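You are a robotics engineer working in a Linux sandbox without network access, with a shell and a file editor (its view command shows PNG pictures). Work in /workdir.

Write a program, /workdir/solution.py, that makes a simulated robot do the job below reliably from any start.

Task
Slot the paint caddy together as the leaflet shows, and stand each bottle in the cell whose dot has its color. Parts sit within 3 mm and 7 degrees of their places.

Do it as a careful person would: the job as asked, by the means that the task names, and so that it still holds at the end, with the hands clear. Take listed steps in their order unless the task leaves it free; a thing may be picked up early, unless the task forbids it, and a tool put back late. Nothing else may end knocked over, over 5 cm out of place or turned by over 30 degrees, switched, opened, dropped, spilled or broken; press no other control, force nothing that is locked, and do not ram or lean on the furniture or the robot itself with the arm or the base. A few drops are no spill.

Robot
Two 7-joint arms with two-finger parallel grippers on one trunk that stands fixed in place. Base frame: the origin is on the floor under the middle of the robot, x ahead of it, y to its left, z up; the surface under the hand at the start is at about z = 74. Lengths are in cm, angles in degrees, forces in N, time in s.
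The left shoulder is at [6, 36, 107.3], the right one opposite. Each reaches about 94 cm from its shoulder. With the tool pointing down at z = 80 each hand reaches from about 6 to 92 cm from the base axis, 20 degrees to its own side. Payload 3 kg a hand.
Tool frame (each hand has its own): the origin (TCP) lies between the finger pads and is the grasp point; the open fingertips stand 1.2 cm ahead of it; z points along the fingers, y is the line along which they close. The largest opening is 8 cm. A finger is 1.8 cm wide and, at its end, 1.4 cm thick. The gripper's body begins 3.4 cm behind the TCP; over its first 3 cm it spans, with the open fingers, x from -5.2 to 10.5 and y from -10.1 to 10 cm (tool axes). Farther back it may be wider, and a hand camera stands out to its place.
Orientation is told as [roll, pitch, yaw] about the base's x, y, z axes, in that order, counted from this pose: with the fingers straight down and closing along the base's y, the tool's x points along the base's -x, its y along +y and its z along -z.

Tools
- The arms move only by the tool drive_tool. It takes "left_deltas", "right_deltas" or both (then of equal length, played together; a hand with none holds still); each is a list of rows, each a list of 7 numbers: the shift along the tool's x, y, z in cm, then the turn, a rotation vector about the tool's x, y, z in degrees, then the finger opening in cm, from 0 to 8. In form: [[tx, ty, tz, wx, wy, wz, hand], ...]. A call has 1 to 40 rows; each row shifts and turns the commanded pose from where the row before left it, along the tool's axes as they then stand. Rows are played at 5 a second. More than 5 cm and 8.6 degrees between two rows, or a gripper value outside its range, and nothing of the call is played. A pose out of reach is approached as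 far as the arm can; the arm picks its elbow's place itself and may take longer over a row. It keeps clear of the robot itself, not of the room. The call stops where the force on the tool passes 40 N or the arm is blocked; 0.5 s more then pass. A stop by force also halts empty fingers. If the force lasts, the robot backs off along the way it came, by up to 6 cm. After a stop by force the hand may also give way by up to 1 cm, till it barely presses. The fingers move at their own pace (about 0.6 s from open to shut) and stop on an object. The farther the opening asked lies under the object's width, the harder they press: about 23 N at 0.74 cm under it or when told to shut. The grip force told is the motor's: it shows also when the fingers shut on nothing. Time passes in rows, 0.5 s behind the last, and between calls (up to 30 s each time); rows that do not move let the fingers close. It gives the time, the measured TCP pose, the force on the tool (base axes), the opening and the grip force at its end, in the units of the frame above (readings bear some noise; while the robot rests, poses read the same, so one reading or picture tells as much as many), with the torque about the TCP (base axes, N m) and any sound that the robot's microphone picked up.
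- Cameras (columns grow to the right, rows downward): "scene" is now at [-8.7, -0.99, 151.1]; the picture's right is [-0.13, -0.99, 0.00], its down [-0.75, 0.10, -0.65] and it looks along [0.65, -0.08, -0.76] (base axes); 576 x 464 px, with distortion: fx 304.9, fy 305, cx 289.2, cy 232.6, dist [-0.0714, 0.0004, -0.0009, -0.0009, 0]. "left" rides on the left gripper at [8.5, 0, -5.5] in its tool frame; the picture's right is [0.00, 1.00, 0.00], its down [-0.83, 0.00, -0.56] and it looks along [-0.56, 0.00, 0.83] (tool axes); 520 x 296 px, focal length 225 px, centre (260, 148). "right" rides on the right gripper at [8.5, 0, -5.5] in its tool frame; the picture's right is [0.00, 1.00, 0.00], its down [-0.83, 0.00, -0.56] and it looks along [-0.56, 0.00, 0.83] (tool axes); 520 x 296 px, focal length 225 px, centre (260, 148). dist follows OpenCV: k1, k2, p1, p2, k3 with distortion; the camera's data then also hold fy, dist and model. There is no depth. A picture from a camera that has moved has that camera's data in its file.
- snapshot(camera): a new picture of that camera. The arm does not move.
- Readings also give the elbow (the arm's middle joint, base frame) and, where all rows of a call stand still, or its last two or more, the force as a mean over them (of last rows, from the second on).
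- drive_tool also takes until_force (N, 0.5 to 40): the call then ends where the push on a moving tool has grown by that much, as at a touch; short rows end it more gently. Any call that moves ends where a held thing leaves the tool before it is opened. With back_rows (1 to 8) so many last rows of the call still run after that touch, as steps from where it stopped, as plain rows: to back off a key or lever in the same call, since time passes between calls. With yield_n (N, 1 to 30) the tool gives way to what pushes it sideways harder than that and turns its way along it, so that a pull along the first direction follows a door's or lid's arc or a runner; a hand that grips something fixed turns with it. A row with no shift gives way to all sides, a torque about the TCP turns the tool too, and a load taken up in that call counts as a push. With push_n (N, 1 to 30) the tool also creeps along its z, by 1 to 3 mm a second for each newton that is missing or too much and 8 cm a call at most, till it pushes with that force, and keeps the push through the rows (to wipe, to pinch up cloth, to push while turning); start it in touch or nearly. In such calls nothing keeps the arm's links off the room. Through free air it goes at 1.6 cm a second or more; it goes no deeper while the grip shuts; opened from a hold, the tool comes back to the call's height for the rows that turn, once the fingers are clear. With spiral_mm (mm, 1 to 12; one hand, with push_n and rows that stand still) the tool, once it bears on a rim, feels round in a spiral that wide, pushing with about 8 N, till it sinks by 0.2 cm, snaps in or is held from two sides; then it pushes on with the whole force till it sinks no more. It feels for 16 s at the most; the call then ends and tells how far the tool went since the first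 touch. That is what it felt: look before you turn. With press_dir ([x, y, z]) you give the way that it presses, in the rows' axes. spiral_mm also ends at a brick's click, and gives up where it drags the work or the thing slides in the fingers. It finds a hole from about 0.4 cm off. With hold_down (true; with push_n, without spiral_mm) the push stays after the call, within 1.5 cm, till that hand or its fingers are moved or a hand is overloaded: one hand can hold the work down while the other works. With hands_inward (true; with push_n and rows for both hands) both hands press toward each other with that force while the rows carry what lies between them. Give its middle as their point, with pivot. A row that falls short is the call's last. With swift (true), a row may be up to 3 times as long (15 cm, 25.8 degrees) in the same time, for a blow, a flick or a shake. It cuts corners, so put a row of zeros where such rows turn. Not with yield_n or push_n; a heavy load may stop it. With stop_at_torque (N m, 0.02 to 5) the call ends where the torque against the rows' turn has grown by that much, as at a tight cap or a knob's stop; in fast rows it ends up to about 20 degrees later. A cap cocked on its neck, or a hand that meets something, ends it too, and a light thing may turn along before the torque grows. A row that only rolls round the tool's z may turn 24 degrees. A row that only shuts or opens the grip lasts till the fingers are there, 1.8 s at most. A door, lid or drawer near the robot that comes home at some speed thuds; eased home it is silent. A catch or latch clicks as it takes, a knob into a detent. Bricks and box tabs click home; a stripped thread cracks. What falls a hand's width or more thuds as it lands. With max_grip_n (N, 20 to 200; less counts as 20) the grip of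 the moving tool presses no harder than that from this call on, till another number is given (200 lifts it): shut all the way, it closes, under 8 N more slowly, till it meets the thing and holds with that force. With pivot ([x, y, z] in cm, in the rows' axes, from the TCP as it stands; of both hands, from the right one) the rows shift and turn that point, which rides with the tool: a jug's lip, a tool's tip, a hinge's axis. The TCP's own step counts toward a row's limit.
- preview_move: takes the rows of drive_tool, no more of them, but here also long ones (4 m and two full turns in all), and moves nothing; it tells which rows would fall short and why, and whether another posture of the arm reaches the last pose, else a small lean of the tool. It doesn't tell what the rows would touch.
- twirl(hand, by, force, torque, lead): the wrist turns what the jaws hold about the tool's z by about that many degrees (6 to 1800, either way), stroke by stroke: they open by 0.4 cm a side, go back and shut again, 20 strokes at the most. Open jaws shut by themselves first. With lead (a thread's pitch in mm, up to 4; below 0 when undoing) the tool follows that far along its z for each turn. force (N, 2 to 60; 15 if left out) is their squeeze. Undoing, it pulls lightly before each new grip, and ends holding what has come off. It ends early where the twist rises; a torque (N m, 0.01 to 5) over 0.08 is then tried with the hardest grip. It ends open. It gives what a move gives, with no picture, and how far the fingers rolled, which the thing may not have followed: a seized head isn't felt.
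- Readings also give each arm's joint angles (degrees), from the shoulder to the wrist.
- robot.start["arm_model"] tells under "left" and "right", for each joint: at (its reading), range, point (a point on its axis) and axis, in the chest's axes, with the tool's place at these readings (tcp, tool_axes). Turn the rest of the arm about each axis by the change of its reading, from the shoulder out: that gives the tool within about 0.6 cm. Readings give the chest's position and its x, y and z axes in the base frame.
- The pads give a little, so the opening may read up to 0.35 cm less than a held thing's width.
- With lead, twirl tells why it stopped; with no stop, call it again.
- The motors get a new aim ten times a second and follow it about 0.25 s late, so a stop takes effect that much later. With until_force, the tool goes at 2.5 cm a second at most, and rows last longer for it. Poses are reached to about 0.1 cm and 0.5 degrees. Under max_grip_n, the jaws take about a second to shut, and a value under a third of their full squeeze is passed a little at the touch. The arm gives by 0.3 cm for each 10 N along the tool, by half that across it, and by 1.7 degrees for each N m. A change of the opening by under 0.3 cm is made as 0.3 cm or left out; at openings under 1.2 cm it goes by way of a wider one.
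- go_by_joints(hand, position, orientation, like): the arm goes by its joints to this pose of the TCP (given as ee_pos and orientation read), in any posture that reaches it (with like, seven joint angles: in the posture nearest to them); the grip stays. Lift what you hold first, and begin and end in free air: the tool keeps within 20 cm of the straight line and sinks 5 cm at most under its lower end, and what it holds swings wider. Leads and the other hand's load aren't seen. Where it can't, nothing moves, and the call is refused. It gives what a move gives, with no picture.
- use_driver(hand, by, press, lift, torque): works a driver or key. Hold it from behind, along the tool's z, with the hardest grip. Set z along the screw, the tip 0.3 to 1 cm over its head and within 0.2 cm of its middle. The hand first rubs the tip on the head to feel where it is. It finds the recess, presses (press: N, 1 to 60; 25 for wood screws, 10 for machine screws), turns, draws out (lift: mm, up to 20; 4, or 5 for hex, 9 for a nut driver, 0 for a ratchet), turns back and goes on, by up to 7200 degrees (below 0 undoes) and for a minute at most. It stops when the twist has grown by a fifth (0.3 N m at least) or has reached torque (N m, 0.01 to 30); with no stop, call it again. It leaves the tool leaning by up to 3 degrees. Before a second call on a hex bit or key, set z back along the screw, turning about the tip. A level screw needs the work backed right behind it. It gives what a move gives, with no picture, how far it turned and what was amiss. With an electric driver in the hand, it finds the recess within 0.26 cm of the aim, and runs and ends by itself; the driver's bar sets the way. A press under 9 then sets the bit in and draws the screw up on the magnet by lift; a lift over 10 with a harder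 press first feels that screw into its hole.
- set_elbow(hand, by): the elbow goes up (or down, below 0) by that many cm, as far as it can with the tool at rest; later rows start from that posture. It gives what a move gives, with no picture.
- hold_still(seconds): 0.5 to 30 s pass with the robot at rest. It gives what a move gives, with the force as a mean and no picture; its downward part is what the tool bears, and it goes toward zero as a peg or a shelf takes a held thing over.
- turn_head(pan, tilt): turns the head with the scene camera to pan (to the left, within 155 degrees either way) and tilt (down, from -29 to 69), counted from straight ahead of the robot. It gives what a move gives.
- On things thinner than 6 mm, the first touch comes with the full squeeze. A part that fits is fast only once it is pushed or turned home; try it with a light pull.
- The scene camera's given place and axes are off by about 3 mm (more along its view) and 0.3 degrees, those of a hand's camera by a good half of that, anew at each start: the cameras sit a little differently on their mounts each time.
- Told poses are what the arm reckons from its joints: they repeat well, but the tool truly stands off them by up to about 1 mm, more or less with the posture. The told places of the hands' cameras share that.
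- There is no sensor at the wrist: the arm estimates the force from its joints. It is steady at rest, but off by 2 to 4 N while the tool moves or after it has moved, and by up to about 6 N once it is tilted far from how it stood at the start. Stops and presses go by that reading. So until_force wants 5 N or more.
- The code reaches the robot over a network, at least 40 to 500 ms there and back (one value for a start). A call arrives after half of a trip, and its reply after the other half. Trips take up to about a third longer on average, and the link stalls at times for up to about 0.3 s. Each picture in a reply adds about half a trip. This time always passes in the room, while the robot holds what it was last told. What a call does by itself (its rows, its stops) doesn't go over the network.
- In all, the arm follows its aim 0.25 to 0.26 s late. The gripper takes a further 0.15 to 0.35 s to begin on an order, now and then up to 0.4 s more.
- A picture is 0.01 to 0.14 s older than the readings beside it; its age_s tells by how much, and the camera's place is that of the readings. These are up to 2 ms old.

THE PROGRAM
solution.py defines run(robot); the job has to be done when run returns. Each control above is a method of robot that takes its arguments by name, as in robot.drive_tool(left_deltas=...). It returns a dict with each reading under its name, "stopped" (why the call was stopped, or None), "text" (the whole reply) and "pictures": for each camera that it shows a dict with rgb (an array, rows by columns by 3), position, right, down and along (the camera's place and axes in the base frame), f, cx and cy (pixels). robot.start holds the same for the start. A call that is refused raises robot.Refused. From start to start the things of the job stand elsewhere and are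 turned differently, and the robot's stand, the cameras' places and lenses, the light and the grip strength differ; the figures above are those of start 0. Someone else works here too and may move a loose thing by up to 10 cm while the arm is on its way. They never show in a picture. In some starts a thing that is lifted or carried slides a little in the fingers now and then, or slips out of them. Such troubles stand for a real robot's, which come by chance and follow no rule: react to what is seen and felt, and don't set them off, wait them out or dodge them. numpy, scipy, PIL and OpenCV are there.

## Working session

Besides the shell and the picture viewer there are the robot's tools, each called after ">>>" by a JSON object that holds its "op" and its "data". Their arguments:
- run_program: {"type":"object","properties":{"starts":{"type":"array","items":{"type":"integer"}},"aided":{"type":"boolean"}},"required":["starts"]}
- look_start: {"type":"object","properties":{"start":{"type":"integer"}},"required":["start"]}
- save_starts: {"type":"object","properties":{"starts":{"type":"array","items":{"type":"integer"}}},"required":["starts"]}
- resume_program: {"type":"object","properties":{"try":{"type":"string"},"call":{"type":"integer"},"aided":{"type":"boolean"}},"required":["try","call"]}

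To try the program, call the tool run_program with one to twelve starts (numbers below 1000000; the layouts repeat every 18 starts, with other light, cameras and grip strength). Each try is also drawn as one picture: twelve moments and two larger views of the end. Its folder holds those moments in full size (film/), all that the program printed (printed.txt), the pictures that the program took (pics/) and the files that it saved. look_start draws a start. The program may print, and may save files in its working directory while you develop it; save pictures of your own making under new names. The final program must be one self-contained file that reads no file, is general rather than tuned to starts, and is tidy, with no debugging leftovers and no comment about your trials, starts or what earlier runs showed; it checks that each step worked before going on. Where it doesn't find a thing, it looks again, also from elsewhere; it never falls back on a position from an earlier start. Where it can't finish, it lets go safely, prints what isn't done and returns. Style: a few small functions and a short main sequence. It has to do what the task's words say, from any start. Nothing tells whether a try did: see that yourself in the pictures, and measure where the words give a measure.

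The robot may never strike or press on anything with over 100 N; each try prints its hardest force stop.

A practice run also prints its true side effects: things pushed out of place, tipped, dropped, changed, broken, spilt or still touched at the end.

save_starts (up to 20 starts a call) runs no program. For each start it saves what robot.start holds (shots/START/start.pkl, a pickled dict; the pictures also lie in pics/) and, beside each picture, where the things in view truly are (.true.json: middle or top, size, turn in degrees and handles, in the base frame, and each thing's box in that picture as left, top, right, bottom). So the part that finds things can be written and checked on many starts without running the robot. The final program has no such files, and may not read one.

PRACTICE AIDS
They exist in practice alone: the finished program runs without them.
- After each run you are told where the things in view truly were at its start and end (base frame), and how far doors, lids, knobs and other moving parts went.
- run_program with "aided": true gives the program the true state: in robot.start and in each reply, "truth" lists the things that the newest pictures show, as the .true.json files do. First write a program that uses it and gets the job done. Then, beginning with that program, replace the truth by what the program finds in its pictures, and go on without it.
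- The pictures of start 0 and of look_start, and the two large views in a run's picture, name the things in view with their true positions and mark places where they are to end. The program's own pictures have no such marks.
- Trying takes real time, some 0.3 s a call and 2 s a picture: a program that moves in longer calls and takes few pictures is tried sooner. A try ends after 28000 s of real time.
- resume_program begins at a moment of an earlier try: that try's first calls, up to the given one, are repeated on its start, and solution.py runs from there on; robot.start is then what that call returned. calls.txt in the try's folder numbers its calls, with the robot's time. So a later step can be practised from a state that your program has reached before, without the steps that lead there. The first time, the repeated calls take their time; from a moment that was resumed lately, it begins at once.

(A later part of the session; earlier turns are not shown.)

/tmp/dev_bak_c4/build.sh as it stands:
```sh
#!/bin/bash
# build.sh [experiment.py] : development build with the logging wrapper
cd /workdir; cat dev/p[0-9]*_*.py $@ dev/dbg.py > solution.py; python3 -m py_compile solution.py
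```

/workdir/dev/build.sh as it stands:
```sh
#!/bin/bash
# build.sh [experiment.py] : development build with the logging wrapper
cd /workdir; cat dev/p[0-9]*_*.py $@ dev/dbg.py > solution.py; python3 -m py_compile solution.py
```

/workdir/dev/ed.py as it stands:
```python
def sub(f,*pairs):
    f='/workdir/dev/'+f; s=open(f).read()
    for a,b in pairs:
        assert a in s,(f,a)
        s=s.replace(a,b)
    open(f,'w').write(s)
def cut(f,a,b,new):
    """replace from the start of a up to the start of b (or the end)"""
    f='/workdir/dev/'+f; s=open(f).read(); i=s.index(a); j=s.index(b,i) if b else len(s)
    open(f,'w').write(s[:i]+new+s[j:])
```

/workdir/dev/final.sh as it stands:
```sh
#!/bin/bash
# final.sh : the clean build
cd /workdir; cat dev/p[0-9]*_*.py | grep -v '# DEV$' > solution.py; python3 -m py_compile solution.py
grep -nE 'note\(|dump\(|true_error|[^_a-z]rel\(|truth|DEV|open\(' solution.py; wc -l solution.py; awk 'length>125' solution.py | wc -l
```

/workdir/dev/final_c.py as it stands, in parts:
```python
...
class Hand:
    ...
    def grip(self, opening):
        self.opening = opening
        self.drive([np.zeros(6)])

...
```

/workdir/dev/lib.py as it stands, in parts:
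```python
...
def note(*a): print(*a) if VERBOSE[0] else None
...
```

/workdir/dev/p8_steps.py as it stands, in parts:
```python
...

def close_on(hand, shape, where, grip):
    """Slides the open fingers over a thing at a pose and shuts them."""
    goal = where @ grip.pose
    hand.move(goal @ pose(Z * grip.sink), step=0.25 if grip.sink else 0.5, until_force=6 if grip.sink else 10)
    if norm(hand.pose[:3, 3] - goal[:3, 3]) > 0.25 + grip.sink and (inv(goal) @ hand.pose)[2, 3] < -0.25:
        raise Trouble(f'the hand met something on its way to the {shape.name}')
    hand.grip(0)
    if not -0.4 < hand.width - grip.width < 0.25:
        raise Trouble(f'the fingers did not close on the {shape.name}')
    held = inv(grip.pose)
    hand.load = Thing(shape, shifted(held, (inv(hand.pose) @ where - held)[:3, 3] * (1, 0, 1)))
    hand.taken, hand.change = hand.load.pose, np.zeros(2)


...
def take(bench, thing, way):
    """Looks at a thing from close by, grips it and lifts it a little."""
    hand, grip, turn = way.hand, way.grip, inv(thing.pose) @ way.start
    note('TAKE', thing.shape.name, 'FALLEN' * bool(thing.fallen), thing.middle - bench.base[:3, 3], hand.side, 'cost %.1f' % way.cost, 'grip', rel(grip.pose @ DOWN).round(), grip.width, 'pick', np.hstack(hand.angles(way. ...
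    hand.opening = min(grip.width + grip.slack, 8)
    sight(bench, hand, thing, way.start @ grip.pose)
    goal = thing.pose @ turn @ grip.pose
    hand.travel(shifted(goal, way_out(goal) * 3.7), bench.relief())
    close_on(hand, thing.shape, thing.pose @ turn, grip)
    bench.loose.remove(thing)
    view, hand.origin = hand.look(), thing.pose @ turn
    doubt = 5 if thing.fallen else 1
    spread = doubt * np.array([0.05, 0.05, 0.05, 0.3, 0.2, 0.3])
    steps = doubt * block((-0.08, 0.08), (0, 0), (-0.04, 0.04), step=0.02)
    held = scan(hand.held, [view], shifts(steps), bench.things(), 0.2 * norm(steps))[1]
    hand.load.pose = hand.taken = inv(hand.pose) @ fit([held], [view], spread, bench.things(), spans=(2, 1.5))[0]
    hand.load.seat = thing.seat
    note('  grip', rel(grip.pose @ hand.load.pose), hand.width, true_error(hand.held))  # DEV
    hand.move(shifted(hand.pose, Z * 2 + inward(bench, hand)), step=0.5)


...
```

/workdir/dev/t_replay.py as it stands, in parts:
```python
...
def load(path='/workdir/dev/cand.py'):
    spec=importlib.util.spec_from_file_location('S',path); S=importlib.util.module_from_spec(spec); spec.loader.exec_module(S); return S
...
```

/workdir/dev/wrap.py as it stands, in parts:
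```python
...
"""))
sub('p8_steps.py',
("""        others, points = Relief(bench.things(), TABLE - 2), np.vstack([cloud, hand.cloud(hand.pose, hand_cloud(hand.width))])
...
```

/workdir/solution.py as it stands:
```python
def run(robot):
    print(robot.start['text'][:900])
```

```bash
cd /workdir && cp dev/final_c.py solution.py && cat > dev/t_list.py <<'EOF'
import sys,glob,json,numpy as np
d='/workdir/runs/'+sys.argv[1]
calls=[l.split() for l in open(d+'/calls.txt')]
snaps=[(int(c[0]),c[1]) for c in calls if c[-1]=='snapshot']
ps=sorted(glob.glob(d+'/pics/*.png'), key=lambda p:int(p.split('/')[-1].split('_')[0]))[3:]
out=[]
for (n,t),p in zip(snaps,ps):
    j=json.load(open(p[:-3]+'json'))
    if int(sys.argv[2])<n<int(sys.argv[3]): out.append('%d %s %s'%(n,p.split('/')[-1][:5],','.join('%.0f'%v for v in j['position'])) if j['position'][2]<103 else '.')
print(' | '.join(out))
EOF
python3 dev/t_list.py 033_start196 180 400; echo; python3 dev/t_list.py 033_start200 400 860
```

```text
182 217_l 46,2,87 | 188 224_l 46,6,92 | 190 226_l 40,18,93 | 194 230_l 40,23,87 | 197 233_l 47,6,91 | 199 235_l 47,6,89 | 205 242_l 47,11,94 | 210 247_l 72,22,90 | 215 253_l 72,27,84 | 219 257_l 59,12,93 | 221 259_l 59,12,92 | 225 263_l 59,12,92 | 227 266_l 59,12,91 | 231 270_l 59,12,91 | 233 272_l 59,12,92 | 237 276_l 59,12,92 | 239 278_l 59,12,92 | 243 282_l 59,12,91 | 245 285_l 59,12,92 | 249 289_l 59,11,93 | 251 291_l 59,12,92 | 255 295_l 59,12,92 | 262 303_l 72,27,89 | . | . | . | . | . | . | . | . | . | . | 301 344_l 44,-12,92 | 304 347_l 44,-22,91 | 308 352_l 44,-17,86 | 312 356_l 51,14,89 | . | . | . | . | . | . | . | . | . | . | 347 393_l 51,19,91 | 351 397_l 51,14,85 | 355 401_l 44,-16,89 | 357 404_l 44,-16,87 | 363 410_l 44,-11,92 | 370 417_l 73,22,89 | 374 421_l 73,27,83 | 378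 426_l 59,13,91 | 380 428_l 59,13,90 | 386 434_l 54,13,90 | 389 437_l 68,27,90 | 393 441_l 68,32,85 | 397 445_l 50,8,93 | 399 448_l 50,8,92

404 451_l 55,8,93 | 406 453_l 55,8,92 | 412 459_l 51,8,92 | 417 464_r 65,-17,100 | 421 469_r 72,-17,94 | 425 473_r 60,-14,103 | 427 475_r 59,-14,101 | 433 481_r 52,-14,101 | 436 484_r 42,-14,97 | 440 488_r 42,-14,91 | 444 493_r 57,0,100 | 446 495_r 56,0,100 | 453 502_r 43,-12,96 | 457 506_r 43,-12,90 | . | . | . | . | . | . | . | . | . | . | 495 546_r 46,-11,97 | 499 550_r 47,-11,92 | 504 555_r 63,0,100 | 506 557_r 63,0,98 | 513 564_r 58,-32,94 | 517 568_r 58,-32,88 | 522 574_r 47,-1,97 | 524 576_r 48,-1,95 | 530 582_r 57,-33,97 | 534 586_r 56,-33,92 | . | . | . | . | . | . | . | . | . | . | 572 625_r 71,-34,94 | 576 629_r 71,-34,88 | 579 633_r 72,-9,97 | 581 635_r 71,-10,95 | 590 644_r 65,-38,95 | 594 648_r 65,-38,90 | 598 652_r 54,-14,99 | 600 654_r 53,-14,97 | 607 661_r 44,-37,97 | 611 665_r 44,-37,92 | 615 670_r 56,-1,100 | 617 672_r 55,-1,99 | 624 679_r 53,-39,97 | 628 683_r 53,-39,92 | 632 687_r 56,-5,100 | 634 689_r 55,-5,99 | 640 695_r 50,-57,95 | 644 699_r 51,-57,89 | 648 704_r 48,-5,99 | 650 706_r 49,-5,97 | 656 712_r 72,-33,88 | 660 716_r 72,-33,82 | 663 719_r 54,-31,86 | 669 725_r 62,-31,92 | . | . | . | . | . | . | . | . | . | . | 704 761_r 62,-26,93 | 706 763_r 62,-32,93 | 710 767_r 62,-29,87 | 717 775_r 56,-34,82 | . | . | . | . | . | . | . | . | . | . | 759 818_r 43,-37,96 | 763 822_r 43,-37,90 | 768 827_r 64,-10,99 | 770 829_r 65,-10,97 | 778 837_r 62,-61,86 | 782 841_r 62,-61,80 | 786 846_r 55,-34,85 | 795 855_r 46,-28,93 | 799 859_r 47,-28,87 | 805 865_r 56,-34,83 | 811 871_r 52,-37,94 | 815 875_r 52,-37,88 | 820 880_r 47,-9,97 | 822 882_r 48,-9,95 | . | . | . | . | . | . | . | . | . | .
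```

```bash
cd /workdir && python3 - <<'EOF'
import cv2,numpy as np,glob
t=[]
for d,n in (('196','259'),('196','295'),('196','347'),('196','352'),('200','761'),('200','775')):
    p=glob.glob('/workdir/runs/033_start%s/pics/%s_*.png'%(d,n))[0]
    im=cv2.imread(p).astype(float); im=np.clip(im*120/max(im.mean(),60),0,255).astype(np.uint8)
    im=cv2.resize(im,None,fx=1.25,fy=1.25,interpolation=cv2.INTER_CUBIC); cv2.putText(im,d+':'+n,(3,16),0,0.6,(0,255,255),2); t.append(im)
cv2.imwrite('/workdir/v/a.png',np.vstack([np.hstack(t[k:k+2]) for k in (0,2,4)]))
EOF
```

```text
(no output)
```

View /workdir/v/a.png

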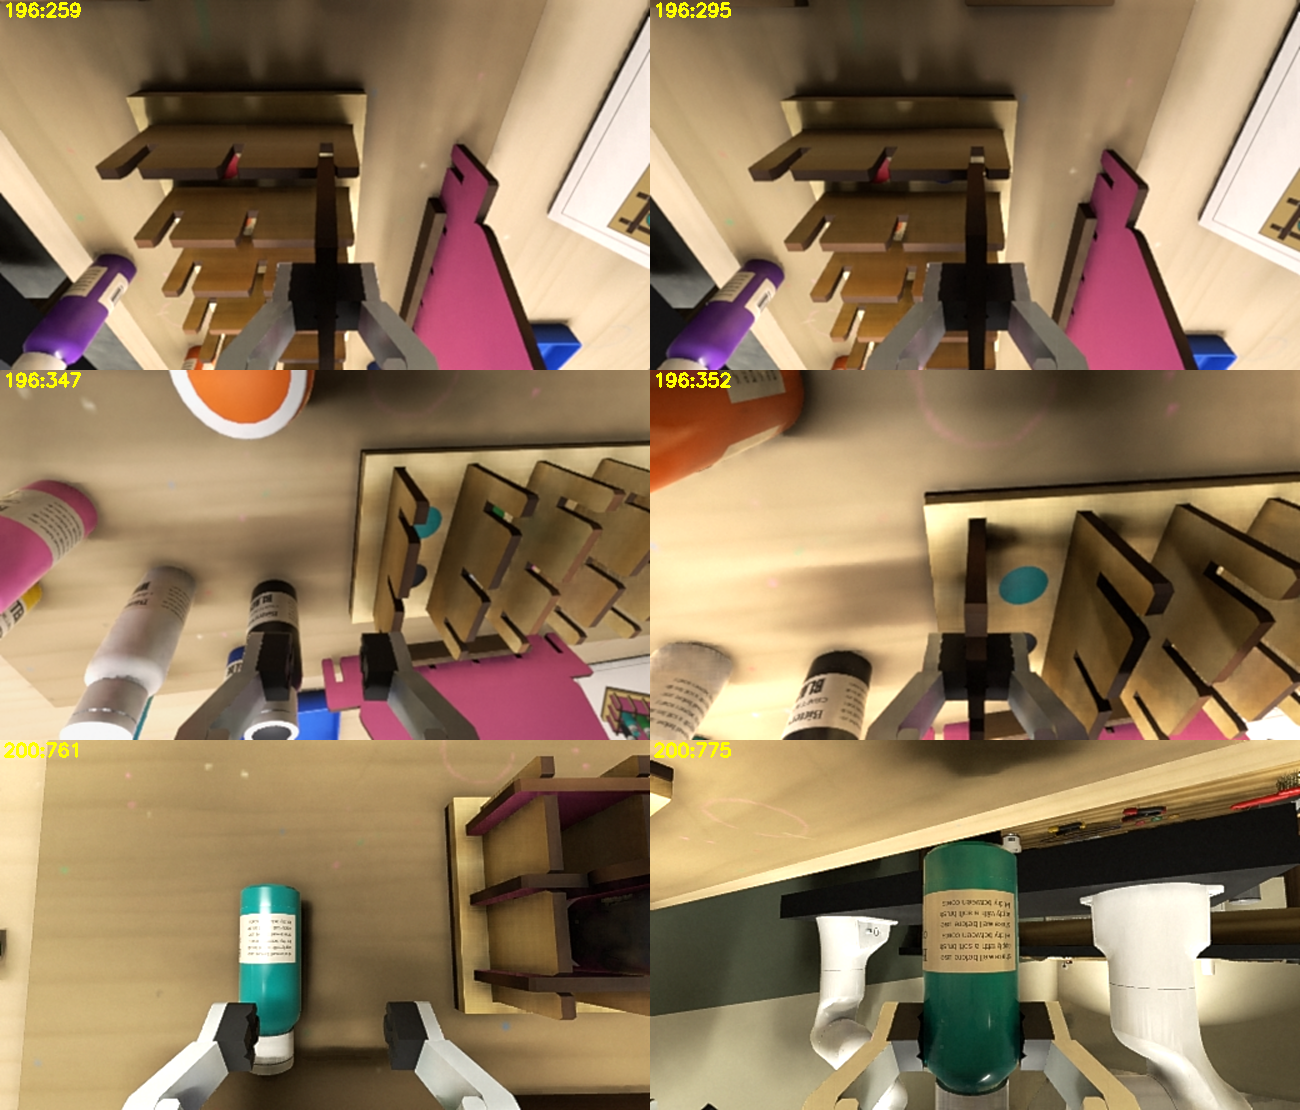

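```bash
cd /workdir/dev && python3 - <<'EOF'
from ed import sub
sub('p8_steps.py',
('''def close_on(hand, shape, where, grip):
    """Slides the open fingers over a thing at a pose and shuts them."""
''','''def close_on(hand, shape, where, grip, askew=0.0):
    """Slides the open fingers over a thing at a pose and shuts them. A plate that is taken askew feels thicker."""
'''),
('''    if not -0.4 < hand.width - grip.width < 0.25:
''','''    note('  WIDTH', shape.name, hand.width, 'askew %.2f' % askew)  # DEV
    if not -0.4 < hand.width - grip.width < 0.25 + 1.8 * askew:
'''),
("    close_on(hand, thing.shape, thing.pose @ turn, grip)\n","    close_on(hand, thing.shape, thing.pose @ turn, grip, abs(turn[2, 1]))\n"))
EOF
cd .. && bash dev/build.sh && grep -c WIDTH solution.py
```

```text
1
```

>>> {"op": "run_program", "data": {"starts": [205,223,241,259]}}

```text
start 205: the program ran to its end; ended at 1012 s after 514 calls; force stops 0; side effects: none; picture: runs/035_start205/film.png
truly, at the start (base frame, cm): short caddy divider middle [66.7, 13.5, 77.7], turned 0.0 degrees; short caddy divider middle [81.7, 13.5, 77.7], turned 0.0 degrees; short caddy divider middle [66.7, 18.0, 77.7], turned 0.0 degrees; short caddy divider middle [81.7, 18.0, 77.7], turned 0.0 degrees; short caddy divider middle [66.7, 22.5, 77.7], turned 0.0 degrees; short caddy divider middle [81.7, 22.5, 77.7], turned 0.0 degrees; long caddy side middle [74.9, 27.0, 77.3], turned 0.0 degrees; long caddy side middle [74.9, 31.5, 77.3], turned 0.0 degrees; caddy handle panel middle [87.4, -8.0, 82.2], turned -90.0 degrees; sealed red acrylic bottle middle [58.5, -1.2, 79.9], turned -16.0 degrees; sealed orange acrylic bottle middle [69.1, -29.3, 79.9], turned 126.0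 degrees; sealed yellow acrylic bottle middle [76.1, -52.1, 75.7], turned -177.0 degrees; sealed green acrylic bottle middle [65.8, -43.5, 79.9], turned 86.0 degrees; sealed teal acrylic bottle middle [87.9, -26.5, 79.9], turned -11.0 degrees; sealed blue acrylic bottle middle [63.9, -16.0, 79.9], turned -163.0 degrees; sealed purple acrylic bottle middle [80.8, -22.7, 79.9], turned -58.0 degrees
truly, at the end (base frame, cm): short caddy divider middle [74.6, -11.7, 78.3], turned 0.0 degrees; short caddy divider middle [74.6, -16.1, 78.3], turned 0.0 degrees; short caddy divider middle [74.6, -2.9, 78.3], turned 180.0 degrees; short caddy divider middle [74.6, -7.3, 78.3], turned 0.0 degrees; short caddy divider middle [74.7, 5.9, 78.3], turned 0.0 degrees; short caddy divider middle [74.7, 1.5, 78.3], turned 0.0 degrees; long caddy side middle [79.1, -5.2, 78.7], turned -90.0 degrees; long caddy side middle [70.3, -5.2, 78.7], turned -90.0 degrees; caddy handle panel middle [74.6, -5.2, 83.6], turned -90.0 degrees; sealed red acrylic bottle middle [72.4, 3.7, 81.3], turned -135.0 degrees; sealed orange acrylic bottle middle [72.6, -0.8, 81.3], turned 96.0 degrees; sealed yellow acrylic bottle middle [72.5, -5.1, 81.3], turned -109.0 degrees; sealed green acrylic bottle middle [72.6, -9.5, 81.3], turned 56.0 degrees; sealed teal acrylic bottle middle [72.5, -13.9, 81.3], turned 19.0 degrees; sealed blue acrylic bottle middle [76.9, 3.7, 81.3], turned 137.0 degrees; sealed purple acrylic bottle middle [76.9, -0.7, 81.3], turned -119.0 degrees
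The caddy is built, and each bottle stands in the cell of its colour.

start 223: the program ran to its end; ended at 999 s after 520 calls; force stops 0; side effects: none; picture: runs/035_start223/film.png
truly, at the start (base frame, cm): short caddy divider middle [66.7, 13.5, 77.7], turned 0.0 degrees; short caddy divider middle [81.7, 13.5, 77.7], turned 0.0 degrees; short caddy divider middle [66.7, 18.0, 77.7], turned 0.0 degrees; short caddy divider middle [81.7, 18.0, 77.7], turned 0.0 degrees; short caddy divider middle [66.7, 22.5, 77.7], turned 0.0 degrees; short caddy divider middle [81.7, 22.5, 77.7], turned 0.0 degrees; long caddy side middle [74.9, 27.0, 77.3], turned 0.0 degrees; long caddy side middle [74.9, 31.5, 77.3], turned 0.0 degrees; caddy handle panel middle [87.4, -8.0, 82.2], turned -90.0 degrees; sealed red acrylic bottle middle [58.5, -1.2, 79.9], turned -16.0 degrees; sealed orange acrylic bottle middle [69.1, -29.3, 79.9], turned 126.0 degrees; sealed yellow acrylic bottle middle [76.1, -52.1, 75.7], turned -177.0 degrees; sealed green acrylic bottle middle [65.8, -43.5, 79.9], turned 86.0 degrees; sealed teal acrylic bottle middle [87.9, -26.5, 79.9], turned -11.0 degrees; sealed blue acrylic bottle middle [63.9, -16.0, 79.9], turned -163.0 degrees; sealed purple acrylic bottle middle [80.8, -22.7, 79.9], turned -58.0 degrees
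truly, at the end (base frame, cm): short caddy divider middle [74.6, -11.7, 78.3], turned 0.0 degrees; short caddy divider middle [74.6, -16.1, 78.3], turned 0.0 degrees; short caddy divider middle [74.5, -2.9, 78.3], turned -180.0 degrees; short caddy divider middle [74.6, -7.3, 78.3], turned 0.0 degrees; short caddy divider middle [74.5, 5.9, 78.3], turned 0.0 degrees; short caddy divider middle [74.5, 1.5, 78.3], turned 0.0 degrees; long caddy side middle [79.0, -5.1, 78.7], turned -90.0 degrees; long caddy side middle [70.1, -5.2, 78.7], turned -90.0 degrees; caddy handle panel middle [74.5, -5.1, 83.6], turned -90.0 degrees; sealed red acrylic bottle middle [72.2, 3.6, 81.3], turned -136.0 degrees; sealed orange acrylic bottle middle [72.3, -0.8, 81.3], turned 96.0 degrees; sealed yellow acrylic bottle middle [72.5, -5.1, 81.3], turned -138.0 degrees; sealed green acrylic bottle middle [72.4, -9.5, 81.3], turned 56.0 degrees; sealed teal acrylic bottle middle [72.5, -13.9, 81.3], turned -11.0 degrees; sealed blue acrylic bottle middle [76.7, 3.7, 81.3], turned 137.0 degrees; sealed purple acrylic bottle middle [76.8, -0.7, 81.3], turned -118.0 degrees
The caddy is built, and each bottle stands in the cell of its colour.

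start 241: the program ran to its end; ended at 1103 s after 536 calls; force stops 0; side effects: none; picture: runs/035_start241/film.png
truly, at the start (base frame, cm): short caddy divider middle [66.7, 13.5, 77.7], turned 0.0 degrees; short caddy divider middle [81.7, 13.5, 77.7], turned 0.0 degrees; short caddy divider middle [66.7, 18.0, 77.7], turned 0.0 degrees; short caddy divider middle [81.7, 18.0, 77.7], turned 0.0 degrees; short caddy divider middle [66.7, 22.5, 77.7], turned 0.0 degrees; short caddy divider middle [81.7, 22.5, 77.7], turned 0.0 degrees; long caddy side middle [74.9, 27.0, 77.3], turned 0.0 degrees; long caddy side middle [74.9, 31.5, 77.3], turned 0.0 degrees; caddy handle panel middle [87.4, -8.0, 82.2], turned -90.0 degrees; sealed red acrylic bottle middle [58.5, -1.2, 79.9], turned -16.0 degrees; sealed orange acrylic bottle middle [69.1, -29.3, 79.9], turned 126.0 degrees; sealed yellow acrylic bottle middle [76.1, -52.1, 75.7], turned -177.0 degrees; sealed green acrylic bottle middle [65.8, -43.5, 79.9], turned 86.0 degrees; sealed teal acrylic bottle middle [87.9, -26.5, 79.9], turned -11.0 degrees; sealed blue acrylic bottle middle [63.9, -16.0, 79.9], turned -163.0 degrees; sealed purple acrylic bottle middle [80.8, -22.7, 79.9], turned -59.0 degrees
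truly, at the end (base frame, cm): short caddy divider middle [74.4, -16.0, 78.3], turned -180.0 degrees; short caddy divider middle [74.4, -11.6, 78.3], turned 0.0 degrees; short caddy divider middle [74.4, -7.2, 78.3], turned -180.0 degrees; short caddy divider middle [74.3, -2.8, 78.3], turned 0.0 degrees; short caddy divider middle [74.3, 1.6, 78.3], turned 0.0 degrees; short caddy divider middle [74.3, 6.0, 78.3], turned 0.0 degrees; long caddy side middle [78.8, -5.0, 78.7], turned -90.0 degrees; long caddy side middle [70.0, -5.0, 78.7], turned -90.0 degrees; caddy handle panel middle [74.3, -5.1, 83.6], turned -90.0 degrees; sealed red acrylic bottle middle [72.1, 3.7, 81.3], turned 45.0 degrees; sealed orange acrylic bottle middle [72.2, -0.6, 81.3], turned 96.0 degrees; sealed yellow acrylic bottle middle [72.2, -5.0, 81.3], turned -144.0 degrees; sealed green acrylic bottle middle [72.3, -9.5, 81.3], turned 57.0 degrees; sealed teal acrylic bottle middle [72.1, -13.8, 81.3], turned 19.0 degrees; sealed blue acrylic bottle middle [76.6, 3.8, 81.3], turned -12.0 degrees; sealed purple acrylic bottle middle [76.7, -0.7, 81.3], turned -121.0 degrees
Setback: the bottle slipped out of the fingers
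The caddy is built, and each bottle stands in the cell of its colour.

start 259: the program ran to its end; ended at 1011 s after 512 calls; force stops 0; side effects: none; picture: runs/035_start259/film.png
truly, at the start (base frame, cm): short caddy divider middle [66.7, 13.5, 77.7], turned 0.0 degrees; short caddy divider middle [81.7, 13.5, 77.7], turned 0.0 degrees; short caddy divider middle [66.7, 18.0, 77.7], turned 0.0 degrees; short caddy divider middle [81.7, 18.0, 77.7], turned 0.0 degrees; short caddy divider middle [66.7, 22.5, 77.7], turned 0.0 degrees; short caddy divider middle [81.7, 22.5, 77.7], turned 0.0 degrees; long caddy side middle [74.9, 27.0, 77.3], turned 0.0 degrees; long caddy side middle [74.9, 31.5, 77.3], turned 0.0 degrees; caddy handle panel middle [87.4, -8.0, 82.2], turned -90.0 degrees; sealed red acrylic bottle middle [58.5, -1.2, 79.9], turned -16.0 degrees; sealed orange acrylic bottle middle [69.1, -29.3, 79.9], turned 126.0 degrees; sealed yellow acrylic bottle middle [76.1, -52.1, 75.7], turned -177.0 degrees; sealed green acrylic bottle middle [65.8, -43.5, 79.9], turned 86.0 degrees; sealed teal acrylic bottle middle [87.9, -26.5, 79.9], turned -11.0 degrees; sealed blue acrylic bottle middle [63.9, -16.0, 79.9], turned -163.0 degrees; sealed purple acrylic bottle middle [80.8, -22.7, 79.9], turned -58.0 degrees
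truly, at the end (base frame, cm): short caddy divider middle [74.6, -11.7, 78.3], turned 0.0 degrees; short caddy divider middle [74.6, -16.1, 78.3], turned 0.0 degrees; short caddy divider middle [74.5, -2.9, 78.3], turned -180.0 degrees; short caddy divider middle [74.6, -7.3, 78.3], turned 0.0 degrees; short caddy divider middle [74.5, 5.9, 78.3], turned 0.0 degrees; short caddy divider middle [74.5, 1.5, 78.3], turned 0.0 degrees; long caddy side middle [79.0, -5.1, 78.7], turned -90.0 degrees; long caddy side middle [70.2, -5.1, 78.7], turned -90.0 degrees; caddy handle panel middle [74.5, -5.1, 83.6], turned -90.0 degrees; sealed red acrylic bottle middle [72.2, 3.5, 81.3], turned -105.0 degrees; sealed orange acrylic bottle middle [72.4, -0.7, 81.3], turned 96.0 degrees; sealed yellow acrylic bottle middle [72.5, -5.1, 81.3], turned -108.0 degrees; sealed green acrylic bottle middle [72.3, -9.5, 81.3], turned 26.0 degrees; sealed teal acrylic bottle middle [72.4, -13.9, 81.3], turned -11.0 degrees; sealed blue acrylic bottle middle [76.7, 3.7, 81.3], turned 138.0 degrees; sealed purple acrylic bottle middle [76.9, -0.6, 81.3], turned -118.0 degrees
The caddy is built, and each bottle stands in the cell of its colour.
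```

```bash
cd /workdir && bash dev/final.sh && wc -l solution.py && cp solution.py dev/final_d.py && diff dev/final_c.py dev/final_d.py; grep -n "DEV\|dbg\|open(" solution.py | head
```

```text
1792 solution.py
0
1792 solution.py
1486,1487c1486,1487
< def close_on(hand, shape, where, grip):
<     """Slides the open fingers over a thing at a pose and shuts them."""
---
> def close_on(hand, shape, where, grip, askew=0.0):
>     """Slides the open fingers over a thing at a pose and shuts them. A plate that is taken askew feels thicker."""
1493c1493
<     if not -0.4 < hand.width - grip.width < 0.25:
---
>     if not -0.4 < hand.width - grip.width < 0.25 + 1.8 * askew:
1520c1520
<     close_on(hand, thing.shape, thing.pose @ turn, grip)
---
>     close_on(hand, thing.shape, thing.pose @ turn, grip, abs(turn[2, 1]))
```

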